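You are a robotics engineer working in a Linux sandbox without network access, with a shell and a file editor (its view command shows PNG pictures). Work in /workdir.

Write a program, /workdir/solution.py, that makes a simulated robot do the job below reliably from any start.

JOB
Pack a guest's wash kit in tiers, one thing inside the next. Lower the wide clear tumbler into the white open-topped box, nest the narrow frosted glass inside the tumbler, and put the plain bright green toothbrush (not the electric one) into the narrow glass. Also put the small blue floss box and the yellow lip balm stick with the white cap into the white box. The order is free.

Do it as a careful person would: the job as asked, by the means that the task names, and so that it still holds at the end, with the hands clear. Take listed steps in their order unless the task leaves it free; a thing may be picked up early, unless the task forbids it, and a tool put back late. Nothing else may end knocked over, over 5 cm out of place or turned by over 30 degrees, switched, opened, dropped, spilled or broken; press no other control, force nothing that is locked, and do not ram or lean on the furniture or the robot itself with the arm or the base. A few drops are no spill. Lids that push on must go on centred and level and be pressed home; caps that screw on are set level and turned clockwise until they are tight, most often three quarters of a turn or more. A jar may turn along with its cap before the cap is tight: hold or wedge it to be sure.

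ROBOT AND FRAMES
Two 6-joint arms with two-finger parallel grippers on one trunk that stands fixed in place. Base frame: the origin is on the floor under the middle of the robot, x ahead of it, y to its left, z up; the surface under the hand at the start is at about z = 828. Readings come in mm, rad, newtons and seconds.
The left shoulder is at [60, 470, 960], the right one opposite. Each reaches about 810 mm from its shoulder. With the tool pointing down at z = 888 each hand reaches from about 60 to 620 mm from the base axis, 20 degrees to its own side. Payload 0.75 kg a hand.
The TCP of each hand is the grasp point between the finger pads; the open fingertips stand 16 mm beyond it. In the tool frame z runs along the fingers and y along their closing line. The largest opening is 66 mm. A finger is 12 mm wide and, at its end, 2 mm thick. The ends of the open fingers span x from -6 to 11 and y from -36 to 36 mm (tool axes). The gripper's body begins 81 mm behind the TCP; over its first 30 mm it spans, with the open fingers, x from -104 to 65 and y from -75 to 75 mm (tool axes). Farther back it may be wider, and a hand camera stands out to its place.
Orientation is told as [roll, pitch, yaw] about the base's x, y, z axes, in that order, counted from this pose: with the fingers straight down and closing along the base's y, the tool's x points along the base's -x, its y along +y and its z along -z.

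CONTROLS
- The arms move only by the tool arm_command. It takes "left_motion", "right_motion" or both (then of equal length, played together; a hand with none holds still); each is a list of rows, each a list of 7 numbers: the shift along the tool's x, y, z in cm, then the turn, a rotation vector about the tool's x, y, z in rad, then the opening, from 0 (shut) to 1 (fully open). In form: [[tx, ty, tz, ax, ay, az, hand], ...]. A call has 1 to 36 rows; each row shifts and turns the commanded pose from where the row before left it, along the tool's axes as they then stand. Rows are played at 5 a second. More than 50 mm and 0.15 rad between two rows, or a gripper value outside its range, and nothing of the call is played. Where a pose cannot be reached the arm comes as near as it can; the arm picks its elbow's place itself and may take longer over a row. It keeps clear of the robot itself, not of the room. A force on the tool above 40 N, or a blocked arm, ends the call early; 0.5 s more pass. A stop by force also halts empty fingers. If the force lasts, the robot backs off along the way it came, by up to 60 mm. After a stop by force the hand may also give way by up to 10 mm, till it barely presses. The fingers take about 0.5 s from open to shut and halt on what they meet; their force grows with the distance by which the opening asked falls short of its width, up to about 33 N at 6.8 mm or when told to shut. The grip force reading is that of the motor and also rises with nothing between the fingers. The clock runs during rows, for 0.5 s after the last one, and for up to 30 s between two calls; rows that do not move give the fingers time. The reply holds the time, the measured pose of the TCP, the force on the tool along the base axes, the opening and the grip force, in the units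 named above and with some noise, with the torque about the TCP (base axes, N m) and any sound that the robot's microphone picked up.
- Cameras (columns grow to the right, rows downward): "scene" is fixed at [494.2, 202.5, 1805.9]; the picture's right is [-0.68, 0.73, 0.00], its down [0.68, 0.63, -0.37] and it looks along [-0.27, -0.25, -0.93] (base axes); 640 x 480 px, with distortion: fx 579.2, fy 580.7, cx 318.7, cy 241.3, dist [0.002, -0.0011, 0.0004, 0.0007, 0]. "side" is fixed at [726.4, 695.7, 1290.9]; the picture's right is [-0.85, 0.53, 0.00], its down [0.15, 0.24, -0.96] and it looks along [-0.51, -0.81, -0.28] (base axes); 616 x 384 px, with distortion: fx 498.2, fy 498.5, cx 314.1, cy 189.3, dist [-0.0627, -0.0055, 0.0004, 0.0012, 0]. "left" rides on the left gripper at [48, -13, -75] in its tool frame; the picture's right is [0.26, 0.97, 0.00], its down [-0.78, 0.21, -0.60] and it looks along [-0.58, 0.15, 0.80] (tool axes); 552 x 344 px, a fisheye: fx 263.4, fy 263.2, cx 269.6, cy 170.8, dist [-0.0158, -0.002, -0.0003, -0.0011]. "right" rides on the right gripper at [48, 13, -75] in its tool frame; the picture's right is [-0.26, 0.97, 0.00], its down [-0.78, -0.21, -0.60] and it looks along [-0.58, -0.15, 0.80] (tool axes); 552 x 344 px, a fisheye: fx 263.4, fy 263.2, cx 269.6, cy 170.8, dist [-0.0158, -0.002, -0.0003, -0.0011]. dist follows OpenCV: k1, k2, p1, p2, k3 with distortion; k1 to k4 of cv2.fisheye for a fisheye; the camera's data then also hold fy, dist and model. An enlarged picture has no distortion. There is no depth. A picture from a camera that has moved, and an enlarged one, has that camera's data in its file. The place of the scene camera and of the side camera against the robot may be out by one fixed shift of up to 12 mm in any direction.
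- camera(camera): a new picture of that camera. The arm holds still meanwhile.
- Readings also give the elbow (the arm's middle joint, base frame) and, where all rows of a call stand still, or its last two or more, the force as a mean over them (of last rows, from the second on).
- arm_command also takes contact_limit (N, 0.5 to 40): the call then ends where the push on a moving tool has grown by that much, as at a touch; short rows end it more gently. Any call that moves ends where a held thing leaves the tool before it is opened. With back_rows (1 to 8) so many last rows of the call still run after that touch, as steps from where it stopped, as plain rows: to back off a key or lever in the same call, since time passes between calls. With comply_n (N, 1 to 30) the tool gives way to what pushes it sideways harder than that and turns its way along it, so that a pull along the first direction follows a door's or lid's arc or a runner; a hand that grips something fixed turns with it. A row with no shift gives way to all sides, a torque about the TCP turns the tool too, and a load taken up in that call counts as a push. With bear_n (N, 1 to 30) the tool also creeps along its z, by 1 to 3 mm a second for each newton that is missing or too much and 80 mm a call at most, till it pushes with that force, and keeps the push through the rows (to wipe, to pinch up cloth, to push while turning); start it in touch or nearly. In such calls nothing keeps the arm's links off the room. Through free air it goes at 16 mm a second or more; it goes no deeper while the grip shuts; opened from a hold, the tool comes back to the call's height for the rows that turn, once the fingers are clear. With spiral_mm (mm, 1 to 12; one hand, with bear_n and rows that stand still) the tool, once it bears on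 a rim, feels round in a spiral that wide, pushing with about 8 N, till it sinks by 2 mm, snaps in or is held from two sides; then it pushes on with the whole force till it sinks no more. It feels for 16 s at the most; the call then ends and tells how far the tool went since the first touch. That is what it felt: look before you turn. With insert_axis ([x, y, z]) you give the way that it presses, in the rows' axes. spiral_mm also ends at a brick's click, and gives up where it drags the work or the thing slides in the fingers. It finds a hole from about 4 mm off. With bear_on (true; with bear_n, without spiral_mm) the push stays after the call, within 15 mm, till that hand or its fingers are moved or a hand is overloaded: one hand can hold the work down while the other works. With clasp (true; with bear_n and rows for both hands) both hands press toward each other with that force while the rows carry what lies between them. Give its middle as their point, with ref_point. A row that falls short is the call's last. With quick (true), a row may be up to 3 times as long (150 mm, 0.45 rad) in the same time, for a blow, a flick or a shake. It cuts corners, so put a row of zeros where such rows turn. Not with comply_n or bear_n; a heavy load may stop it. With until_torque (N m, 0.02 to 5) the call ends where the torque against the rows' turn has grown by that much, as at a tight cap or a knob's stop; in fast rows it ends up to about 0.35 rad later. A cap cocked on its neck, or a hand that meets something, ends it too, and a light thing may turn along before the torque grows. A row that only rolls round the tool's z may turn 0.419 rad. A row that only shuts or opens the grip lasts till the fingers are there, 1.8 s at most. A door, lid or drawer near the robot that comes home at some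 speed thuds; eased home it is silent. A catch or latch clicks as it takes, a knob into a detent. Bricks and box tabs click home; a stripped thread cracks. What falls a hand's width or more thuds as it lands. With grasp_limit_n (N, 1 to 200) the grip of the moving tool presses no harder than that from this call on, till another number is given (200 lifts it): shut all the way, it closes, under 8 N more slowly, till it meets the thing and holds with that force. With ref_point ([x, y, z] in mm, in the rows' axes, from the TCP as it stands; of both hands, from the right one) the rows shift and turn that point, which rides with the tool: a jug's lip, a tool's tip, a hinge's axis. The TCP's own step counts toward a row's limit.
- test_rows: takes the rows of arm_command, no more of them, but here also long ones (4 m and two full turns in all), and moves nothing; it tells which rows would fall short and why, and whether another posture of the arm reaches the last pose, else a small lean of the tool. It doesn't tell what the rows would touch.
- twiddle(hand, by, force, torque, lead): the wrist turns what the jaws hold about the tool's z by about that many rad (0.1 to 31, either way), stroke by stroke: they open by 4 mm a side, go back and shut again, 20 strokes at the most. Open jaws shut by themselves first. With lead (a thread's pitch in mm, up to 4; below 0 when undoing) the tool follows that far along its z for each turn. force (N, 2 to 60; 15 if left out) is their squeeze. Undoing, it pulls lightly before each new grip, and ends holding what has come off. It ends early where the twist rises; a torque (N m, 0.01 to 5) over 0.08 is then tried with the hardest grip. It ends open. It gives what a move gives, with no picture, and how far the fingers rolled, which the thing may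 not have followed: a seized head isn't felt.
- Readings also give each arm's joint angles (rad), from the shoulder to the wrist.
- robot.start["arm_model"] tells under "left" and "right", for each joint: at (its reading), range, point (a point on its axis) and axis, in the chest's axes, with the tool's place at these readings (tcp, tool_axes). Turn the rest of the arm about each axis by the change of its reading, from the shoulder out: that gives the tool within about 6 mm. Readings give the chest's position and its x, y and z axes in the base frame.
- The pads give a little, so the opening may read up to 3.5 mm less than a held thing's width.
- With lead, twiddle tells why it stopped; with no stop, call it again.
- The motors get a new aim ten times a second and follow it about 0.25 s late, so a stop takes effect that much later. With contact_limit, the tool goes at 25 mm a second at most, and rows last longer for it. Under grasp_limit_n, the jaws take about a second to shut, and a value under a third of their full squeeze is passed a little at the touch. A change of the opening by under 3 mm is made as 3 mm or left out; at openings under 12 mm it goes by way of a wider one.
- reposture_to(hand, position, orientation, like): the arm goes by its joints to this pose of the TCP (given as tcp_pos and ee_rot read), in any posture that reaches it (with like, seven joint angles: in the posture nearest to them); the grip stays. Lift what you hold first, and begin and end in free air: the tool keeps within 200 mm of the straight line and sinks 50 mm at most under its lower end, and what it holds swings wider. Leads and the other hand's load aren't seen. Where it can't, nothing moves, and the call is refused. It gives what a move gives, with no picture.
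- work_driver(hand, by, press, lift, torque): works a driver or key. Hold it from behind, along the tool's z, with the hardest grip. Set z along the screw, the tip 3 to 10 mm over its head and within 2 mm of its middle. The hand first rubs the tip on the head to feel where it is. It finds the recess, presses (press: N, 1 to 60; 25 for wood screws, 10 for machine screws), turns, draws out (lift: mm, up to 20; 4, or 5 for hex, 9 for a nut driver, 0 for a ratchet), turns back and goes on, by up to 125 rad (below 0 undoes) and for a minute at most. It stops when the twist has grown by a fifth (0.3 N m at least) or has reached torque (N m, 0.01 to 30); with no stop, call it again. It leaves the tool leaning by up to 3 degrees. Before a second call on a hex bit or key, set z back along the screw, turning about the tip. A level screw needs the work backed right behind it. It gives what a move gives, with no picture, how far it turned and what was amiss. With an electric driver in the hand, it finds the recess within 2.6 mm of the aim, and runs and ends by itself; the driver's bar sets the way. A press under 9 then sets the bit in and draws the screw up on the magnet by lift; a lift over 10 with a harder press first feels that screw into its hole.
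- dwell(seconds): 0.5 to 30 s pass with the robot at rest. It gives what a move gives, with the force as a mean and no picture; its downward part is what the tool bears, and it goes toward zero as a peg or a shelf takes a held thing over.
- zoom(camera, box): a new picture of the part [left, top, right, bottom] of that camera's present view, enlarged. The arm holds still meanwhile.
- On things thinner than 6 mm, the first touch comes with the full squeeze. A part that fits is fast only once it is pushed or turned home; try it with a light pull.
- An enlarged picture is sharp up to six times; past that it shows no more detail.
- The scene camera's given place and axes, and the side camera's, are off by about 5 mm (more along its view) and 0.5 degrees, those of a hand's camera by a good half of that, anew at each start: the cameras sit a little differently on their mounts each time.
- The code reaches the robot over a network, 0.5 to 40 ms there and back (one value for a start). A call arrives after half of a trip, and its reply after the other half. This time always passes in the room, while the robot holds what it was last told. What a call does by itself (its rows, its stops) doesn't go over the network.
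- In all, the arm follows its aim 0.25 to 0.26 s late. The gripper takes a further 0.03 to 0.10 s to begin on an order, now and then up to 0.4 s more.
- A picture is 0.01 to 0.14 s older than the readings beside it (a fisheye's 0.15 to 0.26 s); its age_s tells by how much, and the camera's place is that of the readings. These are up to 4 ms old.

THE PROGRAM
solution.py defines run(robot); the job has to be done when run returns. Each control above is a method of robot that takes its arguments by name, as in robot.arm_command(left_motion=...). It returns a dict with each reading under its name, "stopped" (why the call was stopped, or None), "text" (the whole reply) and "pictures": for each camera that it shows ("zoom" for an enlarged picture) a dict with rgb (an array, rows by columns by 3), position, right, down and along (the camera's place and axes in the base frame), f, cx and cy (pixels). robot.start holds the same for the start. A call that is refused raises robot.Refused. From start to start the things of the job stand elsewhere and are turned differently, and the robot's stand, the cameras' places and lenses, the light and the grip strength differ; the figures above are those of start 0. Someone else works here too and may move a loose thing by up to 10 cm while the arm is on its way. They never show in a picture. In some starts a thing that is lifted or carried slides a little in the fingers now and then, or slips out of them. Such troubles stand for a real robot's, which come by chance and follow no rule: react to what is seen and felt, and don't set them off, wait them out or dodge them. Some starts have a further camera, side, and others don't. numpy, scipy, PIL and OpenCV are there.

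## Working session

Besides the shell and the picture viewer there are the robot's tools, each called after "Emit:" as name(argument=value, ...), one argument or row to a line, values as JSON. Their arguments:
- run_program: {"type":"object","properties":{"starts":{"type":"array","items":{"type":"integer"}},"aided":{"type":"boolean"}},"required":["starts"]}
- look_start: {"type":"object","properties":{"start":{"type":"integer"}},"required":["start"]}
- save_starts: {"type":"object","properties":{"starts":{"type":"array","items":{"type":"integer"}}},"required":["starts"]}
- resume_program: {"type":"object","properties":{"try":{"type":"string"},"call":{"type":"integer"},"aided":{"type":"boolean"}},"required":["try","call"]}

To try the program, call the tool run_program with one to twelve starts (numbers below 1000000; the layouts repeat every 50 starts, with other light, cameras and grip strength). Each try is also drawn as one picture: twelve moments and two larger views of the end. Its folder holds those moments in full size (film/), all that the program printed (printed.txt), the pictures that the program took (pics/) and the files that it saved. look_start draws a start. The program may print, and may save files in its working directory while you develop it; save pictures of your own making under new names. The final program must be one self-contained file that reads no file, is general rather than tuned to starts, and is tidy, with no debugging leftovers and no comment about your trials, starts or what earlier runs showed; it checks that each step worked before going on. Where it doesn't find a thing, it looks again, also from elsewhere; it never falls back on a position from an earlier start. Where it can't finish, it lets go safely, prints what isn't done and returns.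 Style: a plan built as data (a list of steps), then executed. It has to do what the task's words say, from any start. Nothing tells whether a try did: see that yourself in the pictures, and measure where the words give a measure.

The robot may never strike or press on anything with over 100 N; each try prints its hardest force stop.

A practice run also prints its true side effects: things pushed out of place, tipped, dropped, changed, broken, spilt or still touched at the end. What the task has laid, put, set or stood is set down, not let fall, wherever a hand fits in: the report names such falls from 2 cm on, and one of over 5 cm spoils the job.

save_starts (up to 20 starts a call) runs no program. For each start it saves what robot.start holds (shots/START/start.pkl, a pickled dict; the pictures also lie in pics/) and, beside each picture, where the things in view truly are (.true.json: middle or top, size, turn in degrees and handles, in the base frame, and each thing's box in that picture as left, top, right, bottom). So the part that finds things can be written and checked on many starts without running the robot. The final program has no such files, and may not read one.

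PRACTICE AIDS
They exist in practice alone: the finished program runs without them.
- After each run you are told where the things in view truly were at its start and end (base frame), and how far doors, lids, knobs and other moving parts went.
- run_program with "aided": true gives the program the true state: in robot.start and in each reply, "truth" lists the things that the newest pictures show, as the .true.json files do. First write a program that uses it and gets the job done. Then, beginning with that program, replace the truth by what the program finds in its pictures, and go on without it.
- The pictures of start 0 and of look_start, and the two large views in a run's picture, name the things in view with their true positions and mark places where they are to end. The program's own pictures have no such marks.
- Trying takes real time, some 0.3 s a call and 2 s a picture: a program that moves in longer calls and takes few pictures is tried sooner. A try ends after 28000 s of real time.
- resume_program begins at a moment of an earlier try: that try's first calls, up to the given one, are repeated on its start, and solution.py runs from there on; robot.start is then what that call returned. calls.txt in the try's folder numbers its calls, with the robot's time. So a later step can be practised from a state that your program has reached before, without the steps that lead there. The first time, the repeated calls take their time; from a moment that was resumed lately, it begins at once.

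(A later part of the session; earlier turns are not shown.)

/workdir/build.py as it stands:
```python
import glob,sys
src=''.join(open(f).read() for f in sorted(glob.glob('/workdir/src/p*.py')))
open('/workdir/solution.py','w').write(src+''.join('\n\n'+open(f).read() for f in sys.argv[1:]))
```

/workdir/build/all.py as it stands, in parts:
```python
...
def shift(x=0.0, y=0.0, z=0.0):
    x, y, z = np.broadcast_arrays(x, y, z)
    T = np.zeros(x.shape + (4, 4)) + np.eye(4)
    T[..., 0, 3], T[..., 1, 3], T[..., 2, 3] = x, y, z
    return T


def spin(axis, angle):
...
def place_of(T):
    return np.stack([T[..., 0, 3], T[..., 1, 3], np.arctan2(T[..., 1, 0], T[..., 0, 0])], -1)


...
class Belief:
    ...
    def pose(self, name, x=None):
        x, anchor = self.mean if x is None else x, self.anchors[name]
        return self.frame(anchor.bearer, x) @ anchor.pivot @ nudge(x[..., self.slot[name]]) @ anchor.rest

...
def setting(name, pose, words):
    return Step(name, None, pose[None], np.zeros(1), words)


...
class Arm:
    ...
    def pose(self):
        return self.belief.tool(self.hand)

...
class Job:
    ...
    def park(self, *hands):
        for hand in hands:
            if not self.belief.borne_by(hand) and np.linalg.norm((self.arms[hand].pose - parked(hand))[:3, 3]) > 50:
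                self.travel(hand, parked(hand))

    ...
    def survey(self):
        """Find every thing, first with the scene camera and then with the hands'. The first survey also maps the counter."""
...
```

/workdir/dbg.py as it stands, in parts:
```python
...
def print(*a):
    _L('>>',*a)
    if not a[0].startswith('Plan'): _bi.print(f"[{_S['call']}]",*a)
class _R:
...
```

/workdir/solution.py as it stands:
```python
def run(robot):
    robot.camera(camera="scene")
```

Emit:
resume_program(
  try="027_start120",
  call=42,
  aided=true,
)

```text
start 120: the program ran to its end; ended at 111 s after 1 calls; force stops 0; side effects: none; picture: runs/029_start120/film.png
truly, at the start (base frame, mm): rinsing cup middle [438.0, 263.0, 874.0], turned -123.0 degrees; brush box middle [569.0, -72.0, 890.0], turned -143.0 degrees; toothbrush glass middle [546.0, -199.0, 881.0], turned -80.0 degrees; toothbrush middle [334.0, -20.0, 833.0], turned -90.0 degrees; floss box middle [313.0, 155.0, 853.0], turned -45.0 degrees; lip balm middle [380.0, -110.0, 856.0], turned -90.0 degrees; lip balm cap middle [380.0, -110.0, 881.0], turned -90.0 degrees
truly, at the end (base frame, mm): rinsing cup middle [438.0, 263.0, 874.0], turned -123.0 degrees; brush box middle [649.0, -113.0, 890.0], turned -144.0 degrees; toothbrush glass middle [546.0, -199.0, 881.0], turned -80.0 degrees; toothbrush middle [334.0, -20.0, 833.0], turned -90.0 degrees; floss box middle [313.0, 155.0, 853.0], turned -45.0 degrees; lip balm middle [380.0, -110.0, 856.0], turned -90.0 degrees; ultraviolet box start button middle [563.0, 390.0, 861.0], slid to -0.0 (shut 0.0, open 3.0); ultraviolet box lid middle [634.0, 470.0, 885.0], turned to -0.0 degrees (shut 0.0, open 100.0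); ultraviolet box middle [616.0, 470.0, 853.0], turned -90.0 degrees; basin tap lever middle [725.0, -575.0, 1027.0], turned to -0.0 degrees (shut 0.0, open 26.0)
truly, parts that move: ultraviolet box start button slides from 0 (shut) to 3 (open) mm: -0 at the start, -0 to -0 on the way, -0 at the end; ultraviolet box lid turns from 0 (shut) to 100 (open) degrees: -0 at the start, -0 to -0 on the way, -0 at the end; battery tester test button slides from 0 (shut) to 3 (open) mm: -0 at the start, -0 to -0 on the way, -0 at the end; basin tap lever turns from 0 (shut) to 26 (open) degrees: -0 at the start, -0 to -0 on the way, -0 at the end; soap dispenser pump slides from 0 (shut) to 14 (open) mm: -0 at the start, -0 to -0 on the way, -0 at the end
```

```bash
cd /workdir && cat > exp.py <<'EOF'
def run(robot):
    job=Job(_R(robot)); job.survey(); box=job.belief.pose('box'); print('box at',place_of(box))
    x,y=(572,-45) if box[1,3]>0 else (565,-100)
    job.do(setting('box',shift(x,y,828)@spin(Z,place_of(box)[2]),'x')); job.park(*HANDS); print('box at',place_of(job.belief.pose('box')))
EOF
python3 build.py dbg.py exp.py
```

```text
(no output)
```

Emit:
resume_program(
  try="018_start60",
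  call=70,
  aided=true,
)

```text
start 60: the program ran to its end; ended at 256 s after 70 calls; force stops 0; side effects: none; picture: runs/030_start60/film.png
truly, at the start (base frame, mm): rinsing cup middle [372.0, 43.0, 874.0], turned -81.0 degrees; brush box middle [569.0, -44.0, 890.0], turned -155.0 degrees; toothbrush glass middle [439.0, -171.0, 881.0], turned -41.0 degrees; toothbrush middle [334.0, -70.0, 833.0], turned -90.0 degrees; floss box middle [342.0, 146.0, 853.0], turned -91.0 degrees; lip balm middle [380.0, -160.0, 856.0], turned -90.0 degrees; lip balm cap middle [380.0, -160.0, 881.0], turned -90.0 degrees
truly, at the end (base frame, mm): rinsing cup middle [372.0, 43.0, 874.0], turned -81.0 degrees; brush box middle [570.0, -44.0, 890.0], turned -155.0 degrees; toothbrush glass middle [377.0, -234.0, 881.0], turned -85.0 degrees; toothbrush middle [334.0, -70.0, 833.0], turned -90.0 degrees; floss box middle [342.0, 146.0, 853.0], turned -91.0 degrees; lip balm middle [380.0, -160.0, 856.0], turned -90.0 degrees; ultraviolet box start button middle [563.0, 340.0, 861.0], slid to -0.0 (shut 0.0, open 3.0); lip balm cap middle [380.0, -160.0, 881.0], turned -90.0 degrees; ultraviolet box lid middle [634.0, 420.0, 885.0], turned to -0.0 degrees (shut 0.0, open 100.0); ultraviolet box middle [616.0, 420.0, 853.0], turned -90.0 degrees; battery tester test button middle [596.0, 616.0, 851.0], slid to -0.0 (shut 0.0, open 3.0)
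truly, parts that move: ultraviolet box start button slides from 0 (shut) to 3 (open) mm: -0 at the start, -0 to -0 on the way, -0 at the end; ultraviolet box lid turns from 0 (shut) to 100 (open) degrees: -0 at the start, -0 to -0 on the way, -0 at the end; soap dispenser pump slides from 0 (shut) to 14 (open) mm: -0 at the start, -0 to -0 on the way, -0 at the end; battery tester test button slides from 0 (shut) to 3 (open) mm: -0 at the start, -0 to -0 on the way, -0 at the end
[32] box at [568.9  45.    0.4]
[68] box at [571.7 -45.7   0.4]
```

Emit:
resume_program(
  try="025_start85",
  call=44,
  aided=true,
)

```text
start 85: the program ran to its end; ended at 202 s after 68 calls; force stops 0; side effects: none; picture: runs/031_start85/film.png
truly, at the start (base frame, mm): rinsing cup middle [317.0, 70.0, 874.0], turned -124.0 degrees; brush box middle [606.0, -17.0, 890.0], turned 90.0 degrees; toothbrush glass middle [574.0, -219.0, 881.0], turned 152.0 degrees; toothbrush middle [334.0, -120.0, 833.0], turned -90.0 degrees; floss box middle [297.0, -72.0, 853.0], turned 13.0 degrees; lip balm middle [380.0, -210.0, 856.0], turned -90.0 degrees; lip balm cap middle [380.0, -210.0, 881.0], turned -90.0 degrees; cleaning sponge middle [600.0, 140.0, 843.0]; soap dispenser pump middle [688.0, 170.0, 988.0], slid to -0.0 (shut 0.0, open 14.0); ultraviolet box start button middle [563.0, 290.0, 861.0], slid to -0.0 (shut 0.0, open 3.0)
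truly, at the end (base frame, mm): rinsing cup middle [317.0, 70.0, 874.0], turned -124.0 degrees; brush box middle [568.0, -104.0, 890.0], turned 90.0 degrees; toothbrush glass middle [574.0, -219.0, 881.0], turned 152.0 degrees; toothbrush middle [334.0, -120.0, 833.0], turned -90.0 degrees; floss box middle [297.0, -72.0, 853.0], turned 13.0 degrees; lip balm middle [380.0, -210.0, 856.0], turned -90.0 degrees; lip balm cap middle [380.0, -210.0, 881.0], turned -90.0 degrees; battery tester test button middle [596.0, 566.0, 851.0], slid to -0.0 (shut 0.0, open 3.0); ultraviolet box start button middle [563.0, 290.0, 861.0], slid to -0.0 (shut 0.0, open 3.0); ultraviolet box lid middle [634.0, 370.0, 885.0], turned to -0.0 degrees (shut 0.0, open 100.0); rechargeable battery middle [580.0, 650.0, 853.0], turned -80.0 degrees; ultraviolet box middle [616.0, 370.0, 853.0], turned -90.0 degrees
truly, parts that move: soap dispenser pump slides from 0 (shut) to 14 (open) mm: -0 at the start, -0 to -0 on the way, -0 at the end; ultraviolet box start button slides from 0 (shut) to 3 (open) mm: -0 at the start, -0 to -0 on the way, -0 at the end; ultraviolet box lid turns from 0 (shut) to 100 (open) degrees: -0 at the start, -0 to -0 on the way, -0 at the end; battery tester test button slides from 0 (shut) to 3 (open) mm: -0 at the start, -0 to -0 on the way, -0 at the end
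[29] box at [584.4 -92.7   1.6]
[66] box at [567.9 -98.    1.6]
```

```bash
cd /workdir && sed -i 's/x,y=(572,-45) if box\[1,3\]>0 else (565,-100)/x,y=(601,86) if box[1,3]>0 else (569,-73)/' exp.py && python3 build.py dbg.py exp.py; awk -F'[][ ]' '$2>=396 && $2<=418' runs/027_start88/log.txt | cut -c1-200; awk -F'[][ ]' '$2>=340 && $2<=358' runs/027_start120/log.txt | cut -c1-200
```

```text
[397 600s]   settle [-0.  0.  1.] 0.3
[398 602s]   fingers 0 -> 3.4
[400 603s]   fit l box:0.2/0.55? tum:0.2/0.00? gla:0.7/0.26? jump 0.0  held [458.  282.3 894.1] tilt 1.3 true [454.0, 283.0, 893.0] 2
[401 603s]   fit s box:0.9/0.95 jump 0.7  held [458.5 282.8 894.1] tilt 1.5 true [454.0, 283.0, 893.0] 2
[401 603s] PLACE put the white box back
[403 610s]   fit l box:0.2/0.32? gla:0.8/0.31? jump 0.0  held [540.1  89.5 904.5] tilt 1.7 true [538.0, 93.0, 898.0] 6
[404 610s]   fit s box:0.8/0.54? jump 0.0  held [540.1  89.5 904.5] tilt 1.7 true [538.0, 93.0, 898.0] 6
[404 610s]   fit s box:0.9/0.83 jump 9.8  held [543.   89.1 895.2] tilt 3.2 true [538.0, 93.0, 898.0] 6
[407 614s]   lower [ 1.3 -0.4  3.4] F [4.7, -3.1, 2.3]
[411 618s]   lower [1.  0.3 8. ] F [-4.1, 3.4, 3.0]
[411 618s] LETGO box [609.2  86.5 819.4]
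[412 620s]   fingers 25 -> 25.6
[414 622s]   fit l box:0.4/1.00 tum:0.4/0.54? gla:0.8/0.41? jump 5.8 
[415 622s]   fit s box:0.6/0.82 jump 0.4 
[415 622s] PICK brush left lean 70 cost 4.9 from [428.8 -15.6 833. ] to [605.4  58.3 852. ]
[417 622s]   fit s box:0.6/0.82 jump 0.1 
[418 625s]   fingers 35 -> 35.5
[341 568s]   fit r box:0.3/0.33? tum:0.7/0.64 gla:0.3/0.29? jump 1.4  held [ 358.8 -203.3  894. ] tilt 2.1 true [359.0, -202.0, 893.0] 2
[342 568s]   fit s box:0.9/0.84 jump 1.6  held [ 359.9 -202.3  893.5] tilt 2.1 true [360.0, -202.0, 893.0] 2
[342 568s] PLACE put the white box back
[344 575s]   fit r box:0.3/0.45? tum:0.8/0.64 gla:0.3/0.29? jump 1.0  held [ 563.5 -144.1  899.5] tilt 2.1 true [563.0, -145.0, 898.0] 3
[345 575s]   fit s box:0.8/0.99 jump 0.6  held [ 563.6 -144.6  899.6] tilt 2.3 true [563.0, -145.0, 899.0] 3
[348 578s]   lower [1.1 0.7 3.9] F [3.1, 2.2, 1.6]
[352 583s]   lower [1.4 0.4 7.9] F [10.6, 2.9, 7.0]
[352 583s] LETGO box [ 625.8 -128.4  827.2]
[353 585s]   fingers 25 -> 25.4
[355 587s]   fit r box:0.4/0.74 tum:0.7/0.54? gla:1.0/0.37? jump 2.5 
[356 587s]   fit s box:0.9/0.96 jump 0.1 
[356 587s] PICK brush right lean 70 cost 5.1 from [426.  -14.7 833. ] to [ 648.6 -112.7  852. ]
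[358 589s]   fingers 35 -> 35.5
```

Emit:
resume_program(
  try="027_start88",
  call=41,
  aided=true,
)

```text
start 88: the program ran to its end; ended at 202 s after 66 calls; force stops 0; side effects: none; picture: runs/032_start88/film.png
truly, at the start (base frame, mm): rinsing cup middle [388.0, 148.0, 874.0], turned 160.0 degrees; brush box middle [578.0, 41.0, 890.0], turned -98.0 degrees; toothbrush glass middle [572.0, -86.0, 881.0], turned 24.0 degrees; toothbrush middle [334.0, -20.0, 833.0], turned -90.0 degrees; floss box middle [338.0, 271.0, 853.0], turned -83.0 degrees; lip balm middle [380.0, -110.0, 856.0], turned -90.0 degrees; lip balm cap middle [380.0, -110.0, 881.0], turned -90.0 degrees; cleaning sponge middle [600.0, 240.0, 843.0]; soap dispenser pump middle [688.0, 270.0, 988.0], slid to -0.0 (shut 0.0, open 14.0); ultraviolet box start button middle [563.0, 390.0, 861.0], slid to -0.0 (shut 0.0, open 3.0)
truly, at the end (base frame, mm): rinsing cup middle [388.0, 148.0, 874.0], turned 160.0 degrees; brush box middle [603.0, 90.0, 890.0], turned -99.0 degrees; toothbrush glass middle [572.0, -86.0, 881.0], turned 24.0 degrees; toothbrush middle [334.0, -20.0, 833.0], turned -90.0 degrees; floss box middle [338.0, 271.0, 853.0], turned -83.0 degrees; lip balm middle [380.0, -110.0, 856.0], turned -90.0 degrees; ultraviolet box lid middle [634.0, 470.0, 885.0], turned to -0.0 degrees (shut 0.0, open 100.0); ultraviolet box middle [616.0, 470.0, 853.0], turned -90.0 degrees
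truly, parts that move: soap dispenser pump slides from 0 (shut) to 14 (open) mm: -0 at the start, -0 to -0 on the way, -0 at the end; ultraviolet box start button slides from 0 (shut) to 3 (open) mm: -0 at the start, -0 to -0 on the way, -0 at the end; ultraviolet box lid turns from 0 (shut) to 100 (open) degrees: -0 at the start, -0 to -0 on the way, -0 at the end; battery charger power switch turns from 0 (shut) to 12 (open) degrees: -0 at the start, -0 to -0 on the way, -0 at the end
[29] box at [617.1  78.9   1.4]
[64] box at [606.1  88.9   1.4]
```

Emit:
resume_program(
  try="027_start120",
  call=42,
  aided=true,
)

```text
start 120: the program ran to its end; ended at 208 s after 63 calls; force stops 0; side effects: none; picture: runs/033_start120/film.png
truly, at the start (base frame, mm): rinsing cup middle [438.0, 263.0, 874.0], turned -123.0 degrees; brush box middle [569.0, -72.0, 890.0], turned -143.0 degrees; toothbrush glass middle [546.0, -199.0, 881.0], turned -80.0 degrees; toothbrush middle [334.0, -20.0, 833.0], turned -90.0 degrees; floss box middle [313.0, 155.0, 853.0], turned -45.0 degrees; lip balm middle [380.0, -110.0, 856.0], turned -90.0 degrees; lip balm cap middle [380.0, -110.0, 881.0], turned -90.0 degrees
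truly, at the end (base frame, mm): rinsing cup middle [438.0, 263.0, 874.0], turned -123.0 degrees; brush box middle [570.0, -72.0, 890.0], turned -145.0 degrees; toothbrush glass middle [546.0, -199.0, 881.0], turned -80.0 degrees; toothbrush middle [334.0, -20.0, 833.0], turned -90.0 degrees; floss box middle [313.0, 155.0, 853.0], turned -45.0 degrees; lip balm middle [380.0, -110.0, 856.0], turned -90.0 degrees; ultraviolet box start button middle [563.0, 390.0, 861.0], slid to -0.0 (shut 0.0, open 3.0); ultraviolet box lid middle [634.0, 470.0, 885.0], turned to -0.0 degrees (shut 0.0, open 100.0); ultraviolet box middle [616.0, 470.0, 853.0], turned -90.0 degrees
truly, parts that move: ultraviolet box start button slides from 0 (shut) to 3 (open) mm: -0 at the start, -0 to -0 on the way, -0 at the end; ultraviolet box lid turns from 0 (shut) to 100 (open) degrees: -0 at the start, -0 to -0 on the way, -0 at the end; basin tap lever turns from 0 (shut) to 26 (open) degrees: -0 at the start, -0 to -0 on the way, -0 at the end; soap dispenser pump slides from 0 (shut) to 14 (open) mm: -0 at the start, -0 to -0 on the way, -0 at the end
[28] box at [ 649.4 -115.     0.6]
[61] box at [570.7 -73.1   0.6]
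```

```bash
cd /workdir && printf 'def run(robot):\n    robot.camera(camera="scene")\n' > solution.py; for r in 025_start85 018_start60; do echo $r; grep -A8 'PLACE put the white box back' runs/$r/log.txt | cut -c1-170; done;  grep -A12 'PLACE bring the white box' runs/027_start88/log.txt runs/027_start120/log.txt | cut -c1-200
```

```text
025_start85
[293 405s] PLACE put the white box back
[295 410s]   fit r box:0.2/0.14? gla:0.8/0.24? jump 0.0  held [ 543.1 -137.8  905.7] tilt 1.8 true [545.0, -147.0, 899.0] 6
[296 410s]   fit s box:0.9/0.31! jump 0.0  held [ 543.1 -137.8  905.7] tilt 1.8 true [546.0, -147.0, 899.0] 6
[296 410s]   fit s box:0.9/0.92 jump 7.1  held [ 545.5 -140.3  899.4] tilt 6.7 true [546.0, -147.0, 899.0] 6
[299 414s]   lower [1.9 0.2 4. ] F [0.9, 1.5, 2.7]
[303 419s]   lower [ 2.4 -0.1  9.4] F [-1.7, -1.6, 3.0]
[303 419s] LETGO box [588.5 -96.2 824.3]
[304 420s]   fingers 25 -> 24.7
[306 422s]   fit r box:0.4/0.89 tum:0.5/0.56 gla:0.9/0.50? jump 8.9 
018_start60
[406 621s] PLACE put the white box back
[408 628s]   fit l box:0.3/0.13? gla:0.9/0.33? jump 0.0  held [493.   45.7 902.2] tilt 2.3 true [488.0, 44.0, 899.0] 6
[409 628s]   fit s box:0.9/0.56 jump 1.4  held [493.3  44.5 901.7] tilt 2.5 true [488.0, 44.0, 899.0] 6
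[412 632s]   lower [1.4 0.  3.3] F [3.8, -3.1, 2.5]
[415 635s]   lower [ 0.8 -0.9 10.1] F [3.8, -4.6, 3.7]
[415 635s] LETGO box [571.   42.7 827.6]
[416 637s]   fingers 25 -> 25.6
[418 639s]   fit l box:0.4/0.97 tum:0.7/0.70 gla:1.0/0.39? bal:0.2/0.00? jump 3.5 
[419 639s]   fit s box:1.0/0.92 jump 1.2 
runs/027_start88/log.txt:[62 160s] PLACE bring the white box within reach
runs/027_start88/log.txt-[64 167s]   fit l box:0.2/0.36? jump 0.0  held [479.  220.1 908.6] tilt 1.0 true [476.0, 223.0, 901.0] 1
runs/027_start88/log.txt-[65 167s]   fit s box:0.8/0.79 jump 1.4  held [478.7 220.6 907.8] tilt 1.0 true [476.0, 223.0, 901.0] 1
runs/027_start88/log.txt-[68 171s]   lower [-0.7 -0.   1.9] F [1.5, -2.0, 5.0]
runs/027_start88/log.txt-[70 173s]   lower [ 0.9 -0.6 14.8] F [0.8, -1.2, 9.8]
runs/027_start88/log.txt-[70 173s] LETGO box [461.  278.8 835.2]
runs/027_start88/log.txt-[71 175s]   fingers 25 -> 25.6
runs/027_start88/log.txt-[73 176s]   fit l box:0.4/0.76 jump 1.6 
runs/027_start88/log.txt-[74 176s]   fit s box:0.9/1.00 jump 0.9 
runs/027_start88/log.txt-[74 176s] PICK tumbler left lean 0 cost 3.2 from [390.7 146.4 828. ] to [475.2 258.1 832. ]
runs/027_start88/log.txt-[76 179s]   fingers 29 -> 28.4
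runs/027_start88/log.txt-[79 188s]   fit l box:0.4/0.94 tum:0.8/0.98 gla:0.5/0.38? bal:1.0/0.84 bru:0.6/0.34! jump 1.2 
runs/027_start88/log.txt-[80 188s]   fit s bru:0.9/0.87 jump 0.2 
--
runs/027_start120/log.txt:[61 161s] PLACE bring the white box within reach
runs/027_start120/log.txt-[64 172s]   fit r box:0.2/0.57? jump 0.0  held [ 360.1 -193.8  984. ] tilt 1.5 true [360.0, -193.0, 980.0] 2
runs/027_start120/log.txt-[65 172s]   fit s box:0.7/0.58 jump 1.5  held [ 359.8 -192.5  984.1] tilt 1.6 true [360.0, -193.0, 980.0] 2
runs/027_start120/log.txt-[68 176s]   lower [0.1 0.  1.3] F [0.0, 2.2, 5.0]
runs/027_start120/log.txt-[71 179s]   lower [1.3 1.1 9. ] F [0.3, 3.7, 8.0]
runs/027_start120/log.txt-[71 179s] LETGO box [ 363.3 -196.6  829.8]
runs/027_start120/log.txt-[72 181s]   fingers 25 -> 25.4
runs/027_start120/log.txt-[74 183s]   fit r box:0.4/0.34! gla:0.8/0.24! jump 0.0 
runs/027_start120/log.txt-[75 183s]   fit s box:0.7/0.70 jump 3.4 
runs/027_start120/log.txt-[76 183s]   fit s gla:1.0/0.86 jump 0.1 
runs/027_start120/log.txt-[76 183s] PICK tumbler left lean 0 cost 1.3 from [438.9 264.2 828. ] to [380.  60. 828.]
runs/027_start120/log.txt-[79 192s]   fingers 29 -> 29.0
runs/027_start120/log.txt-[81 196s]   fit l tum:1.0/1.00 jump 0.3 
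```

Emit:
resume_program(
  try="027_start88",
  call=74,
  aided=true,
)

```text
start 88: the program ran to its end; ended at 178 s after 1 calls; force stops 0; side effects: brush box was pushed out of place; picture: runs/034_start88/film.png
truly, at the start (base frame, mm): rinsing cup middle [388.0, 148.0, 874.0], turned 160.0 degrees; brush box middle [578.0, 41.0, 890.0], turned -98.0 degrees; toothbrush glass middle [572.0, -86.0, 881.0], turned 24.0 degrees; toothbrush middle [334.0, -20.0, 833.0], turned -90.0 degrees; floss box middle [338.0, 271.0, 853.0], turned -83.0 degrees; lip balm middle [380.0, -110.0, 856.0], turned -90.0 degrees; lip balm cap middle [380.0, -110.0, 881.0], turned -90.0 degrees; cleaning sponge middle [600.0, 240.0, 843.0]; soap dispenser pump middle [688.0, 270.0, 988.0], slid to -0.0 (shut 0.0, open 14.0); ultraviolet box start button middle [563.0, 390.0, 861.0], slid to -0.0 (shut 0.0, open 3.0)
truly, at the end (base frame, mm): rinsing cup middle [388.0, 148.0, 874.0], turned 160.0 degrees; brush box middle [457.0, 281.0, 890.0], turned -54.0 degrees; toothbrush glass middle [572.0, -86.0, 881.0], turned 24.0 degrees; toothbrush middle [334.0, -20.0, 833.0], turned -90.0 degrees; floss box middle [338.0, 271.0, 853.0], turned -83.0 degrees; lip balm middle [380.0, -110.0, 856.0], turned -90.0 degrees; cleaning sponge middle [600.0, 240.0, 843.0]; ultraviolet box middle [616.0, 470.0, 853.0], turned -90.0 degrees; ultraviolet box lid middle [634.0, 470.0, 885.0], turned to -0.0 degrees (shut 0.0, open 100.0); soap dispenser middle [700.0, 270.0, 895.0], turned -90.0 degrees; battery tester middle [630.0, 670.0, 848.0], turned -84.0 degrees
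truly, parts that move: soap dispenser pump slides from 0 (shut) to 14 (open) mm: -0 at the start, -0 to -0 on the way, -0 at the end; ultraviolet box start button slides from 0 (shut) to 3 (open) mm: -0 at the start, -0 to -0 on the way, -0 at the end; ultraviolet box lid turns from 0 (shut) to 100 (open) degrees: -0 at the start, -0 to -0 on the way, -0 at the end
```

Emit:
resume_program(
  try="027_start120",
  call=356,
  aided=true,
)

```text
start 120: the program ran to its end; ended at 588 s after 1 calls; force stops 0; side effects: brush box was pushed out of place; picture: runs/035_start120/film.png
truly, at the start (base frame, mm): rinsing cup middle [438.0, 263.0, 874.0], turned -123.0 degrees; brush box middle [569.0, -72.0, 890.0], turned -143.0 degrees; toothbrush glass middle [546.0, -199.0, 881.0], turned -80.0 degrees; toothbrush middle [334.0, -20.0, 833.0], turned -90.0 degrees; floss box middle [313.0, 155.0, 853.0], turned -45.0 degrees; lip balm middle [380.0, -110.0, 856.0], turned -90.0 degrees; lip balm cap middle [380.0, -110.0, 881.0], turned -90.0 degrees
truly, at the end (base frame, mm): rinsing cup middle [647.0, -114.0, 878.0], turned -137.0 degrees; brush box middle [623.0, -127.0, 890.0], turned -154.0 degrees; toothbrush glass middle [647.0, -112.0, 897.0], turned 9.0 degrees; toothbrush middle [334.0, -20.0, 833.0], turned -90.0 degrees; floss box middle [575.0, -126.0, 857.0], turned 29.0 degrees; lip balm middle [579.0, -146.0, 860.0], turned -151.0 degrees; lip balm cap middle [579.0, -146.0, 885.0], turned -151.0 degrees; soap bar middle [720.0, 50.0, 841.0], turned -70.0 degrees; roll-on deodorant middle [830.0, -259.0, 1255.0], turned -98.0 degrees; cotton ball middle [822.0, -333.0, 1216.0], turned -109.0 degrees; hair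 clay jar middle [852.0, -52.0, 1245.0], turned -98.0 degrees; roll-on deodorant cap middle [830.0, -259.0, 1291.0], turned -98.0 degrees; hair clay jar lid middle [852.0, -52.0, 1272.0], turned -98.0 degrees; toiletry tray middle [910.0, -35.0, 1224.0], turned -90.0 degrees; deodorant stick middle [885.0, -293.0, 1263.0], turned -88.0 degrees; basin plug middle [700.0, 170.0, 841.0], turned -90.0 degrees
truly, parts that move: ultraviolet box start button slides from 0 (shut) to 3 (open) mm: -0 at the start, -0 to -0 on the way, -0 at the end; ultraviolet box lid turns from 0 (shut) to 100 (open) degrees: -0 at the start, -0 to -0 on the way, -0 at the end; basin tap lever turns from 0 (shut) to 26 (open) degrees: -0 at the start, -0 to -0 on the way, -0 at the end; soap dispenser pump slides from 0 (shut) to 14 (open) mm: -0 at the start, -0 to -0 on the way, -0 at the end; battery tester test button slides from 0 (shut) to 3 (open) mm: -0 at the start, -0 to -0 on the way, -0 at the end; middle vanity drawer slides from 0 (shut) to 350 (open) mm: 0 at the start, 0 to 0 on the way, 0 at the end
```

Emit:
resume_program(
  try="025_start85",
  call=44,
  aided=true,
)

```text
start 85: the program ran to its end; ended at 110 s after 1 calls; force stops 0; side effects: none; picture: runs/036_start85/film.png
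truly, at the start (base frame, mm): rinsing cup middle [317.0, 70.0, 874.0], turned -124.0 degrees; brush box middle [606.0, -17.0, 890.0], turned 90.0 degrees; toothbrush glass middle [574.0, -219.0, 881.0], turned 152.0 degrees; toothbrush middle [334.0, -120.0, 833.0], turned -90.0 degrees; floss box middle [297.0, -72.0, 853.0], turned 13.0 degrees; lip balm middle [380.0, -210.0, 856.0], turned -90.0 degrees; lip balm cap middle [380.0, -210.0, 881.0], turned -90.0 degrees; cleaning sponge middle [600.0, 140.0, 843.0]; soap dispenser pump middle [688.0, 170.0, 988.0], slid to -0.0 (shut 0.0, open 14.0); ultraviolet box start button middle [563.0, 290.0, 861.0], slid to -0.0 (shut 0.0, open 3.0)
truly, at the end (base frame, mm): rinsing cup middle [317.0, 70.0, 874.0], turned -124.0 degrees; brush box middle [585.0, -98.0, 890.0], turned 90.0 degrees; toothbrush glass middle [574.0, -219.0, 881.0], turned 152.0 degrees; toothbrush middle [334.0, -120.0, 833.0], turned -90.0 degrees; floss box middle [297.0, -72.0, 853.0], turned 13.0 degrees; lip balm middle [380.0, -210.0, 856.0], turned -90.0 degrees; lip balm cap middle [380.0, -210.0, 881.0], turned -90.0 degrees; battery tester test button middle [596.0, 566.0, 851.0], slid to -0.0 (shut 0.0, open 3.0); ultraviolet box start button middle [563.0, 290.0, 861.0], slid to -0.0 (shut 0.0, open 3.0); ultraviolet box lid middle [634.0, 370.0, 885.0], turned to -0.0 degrees (shut 0.0, open 100.0); rechargeable battery middle [580.0, 650.0, 853.0], turned -80.0 degrees; ultraviolet box middle [616.0, 370.0, 853.0], turned -90.0 degrees
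truly, parts that move: soap dispenser pump slides from 0 (shut) to 14 (open) mm: -0 at the start, -0 to -0 on the way, -0 at the end; ultraviolet box start button slides from 0 (shut) to 3 (open) mm: -0 at the start, -0 to -0 on the way, -0 at the end; battery tester test button slides from 0 (shut) to 3 (open) mm: -0 at the start, -0 to -0 on the way, -0 at the end; ultraviolet box lid turns from 0 (shut) to 100 (open) degrees: -0 at the start, -0 to -0 on the way, -0 at the end
```

```bash
cd /workdir; ls; wc -l src/*.py; cat build.py; cat solution.py
```

```text
build
build.py
common.py
dbg.py
dev.py
e1.py
e2.py
e3.py
e4.py
e5.py
e6.py
e6b.py
exp.py
fit2.py
fit3.py
inj.py
mont.py
pics
pnp.py
runs
shots
solution.py
src
src_011
src_012
src_014
src_016
src_017
src_027
start0
sub.py
summ.py
t1.py
t10.py
t11.py
t12.py
t13.py
t14.py
t15.py
t16.py
t17.py
t18.py
t19.py
t2.py
t20.py
t21.py
t22.py
t23.py
t24.py
t25.py
t26.py
t27.py
t28.py
t29.py
t3.py
t30.py
t31.py
t4.py
t5.py
t6.py
t7.py
t8.py
t9.py
tab.py
tipfit.py
v
xlib.py
xv.py
   152 src/p1_geometry.py
   151 src/p2_things.py
   175 src/p3_vision.py
   232 src/p4_belief.py
   162 src/p5_room.py
   477 src/p6_plan.py
   143 src/p7_arm.py
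   522 src/p8_job.py
  2014 total
import glob,sys
src=''.join(open(f).read() for f in sorted(glob.glob('/workdir/src/p*.py')))
open('/workdir/solution.py','w').write(src+''.join('\n\n'+open(f).read() for f in sys.argv[1:]))
def run(robot):
    robot.camera(camera="scene")
```

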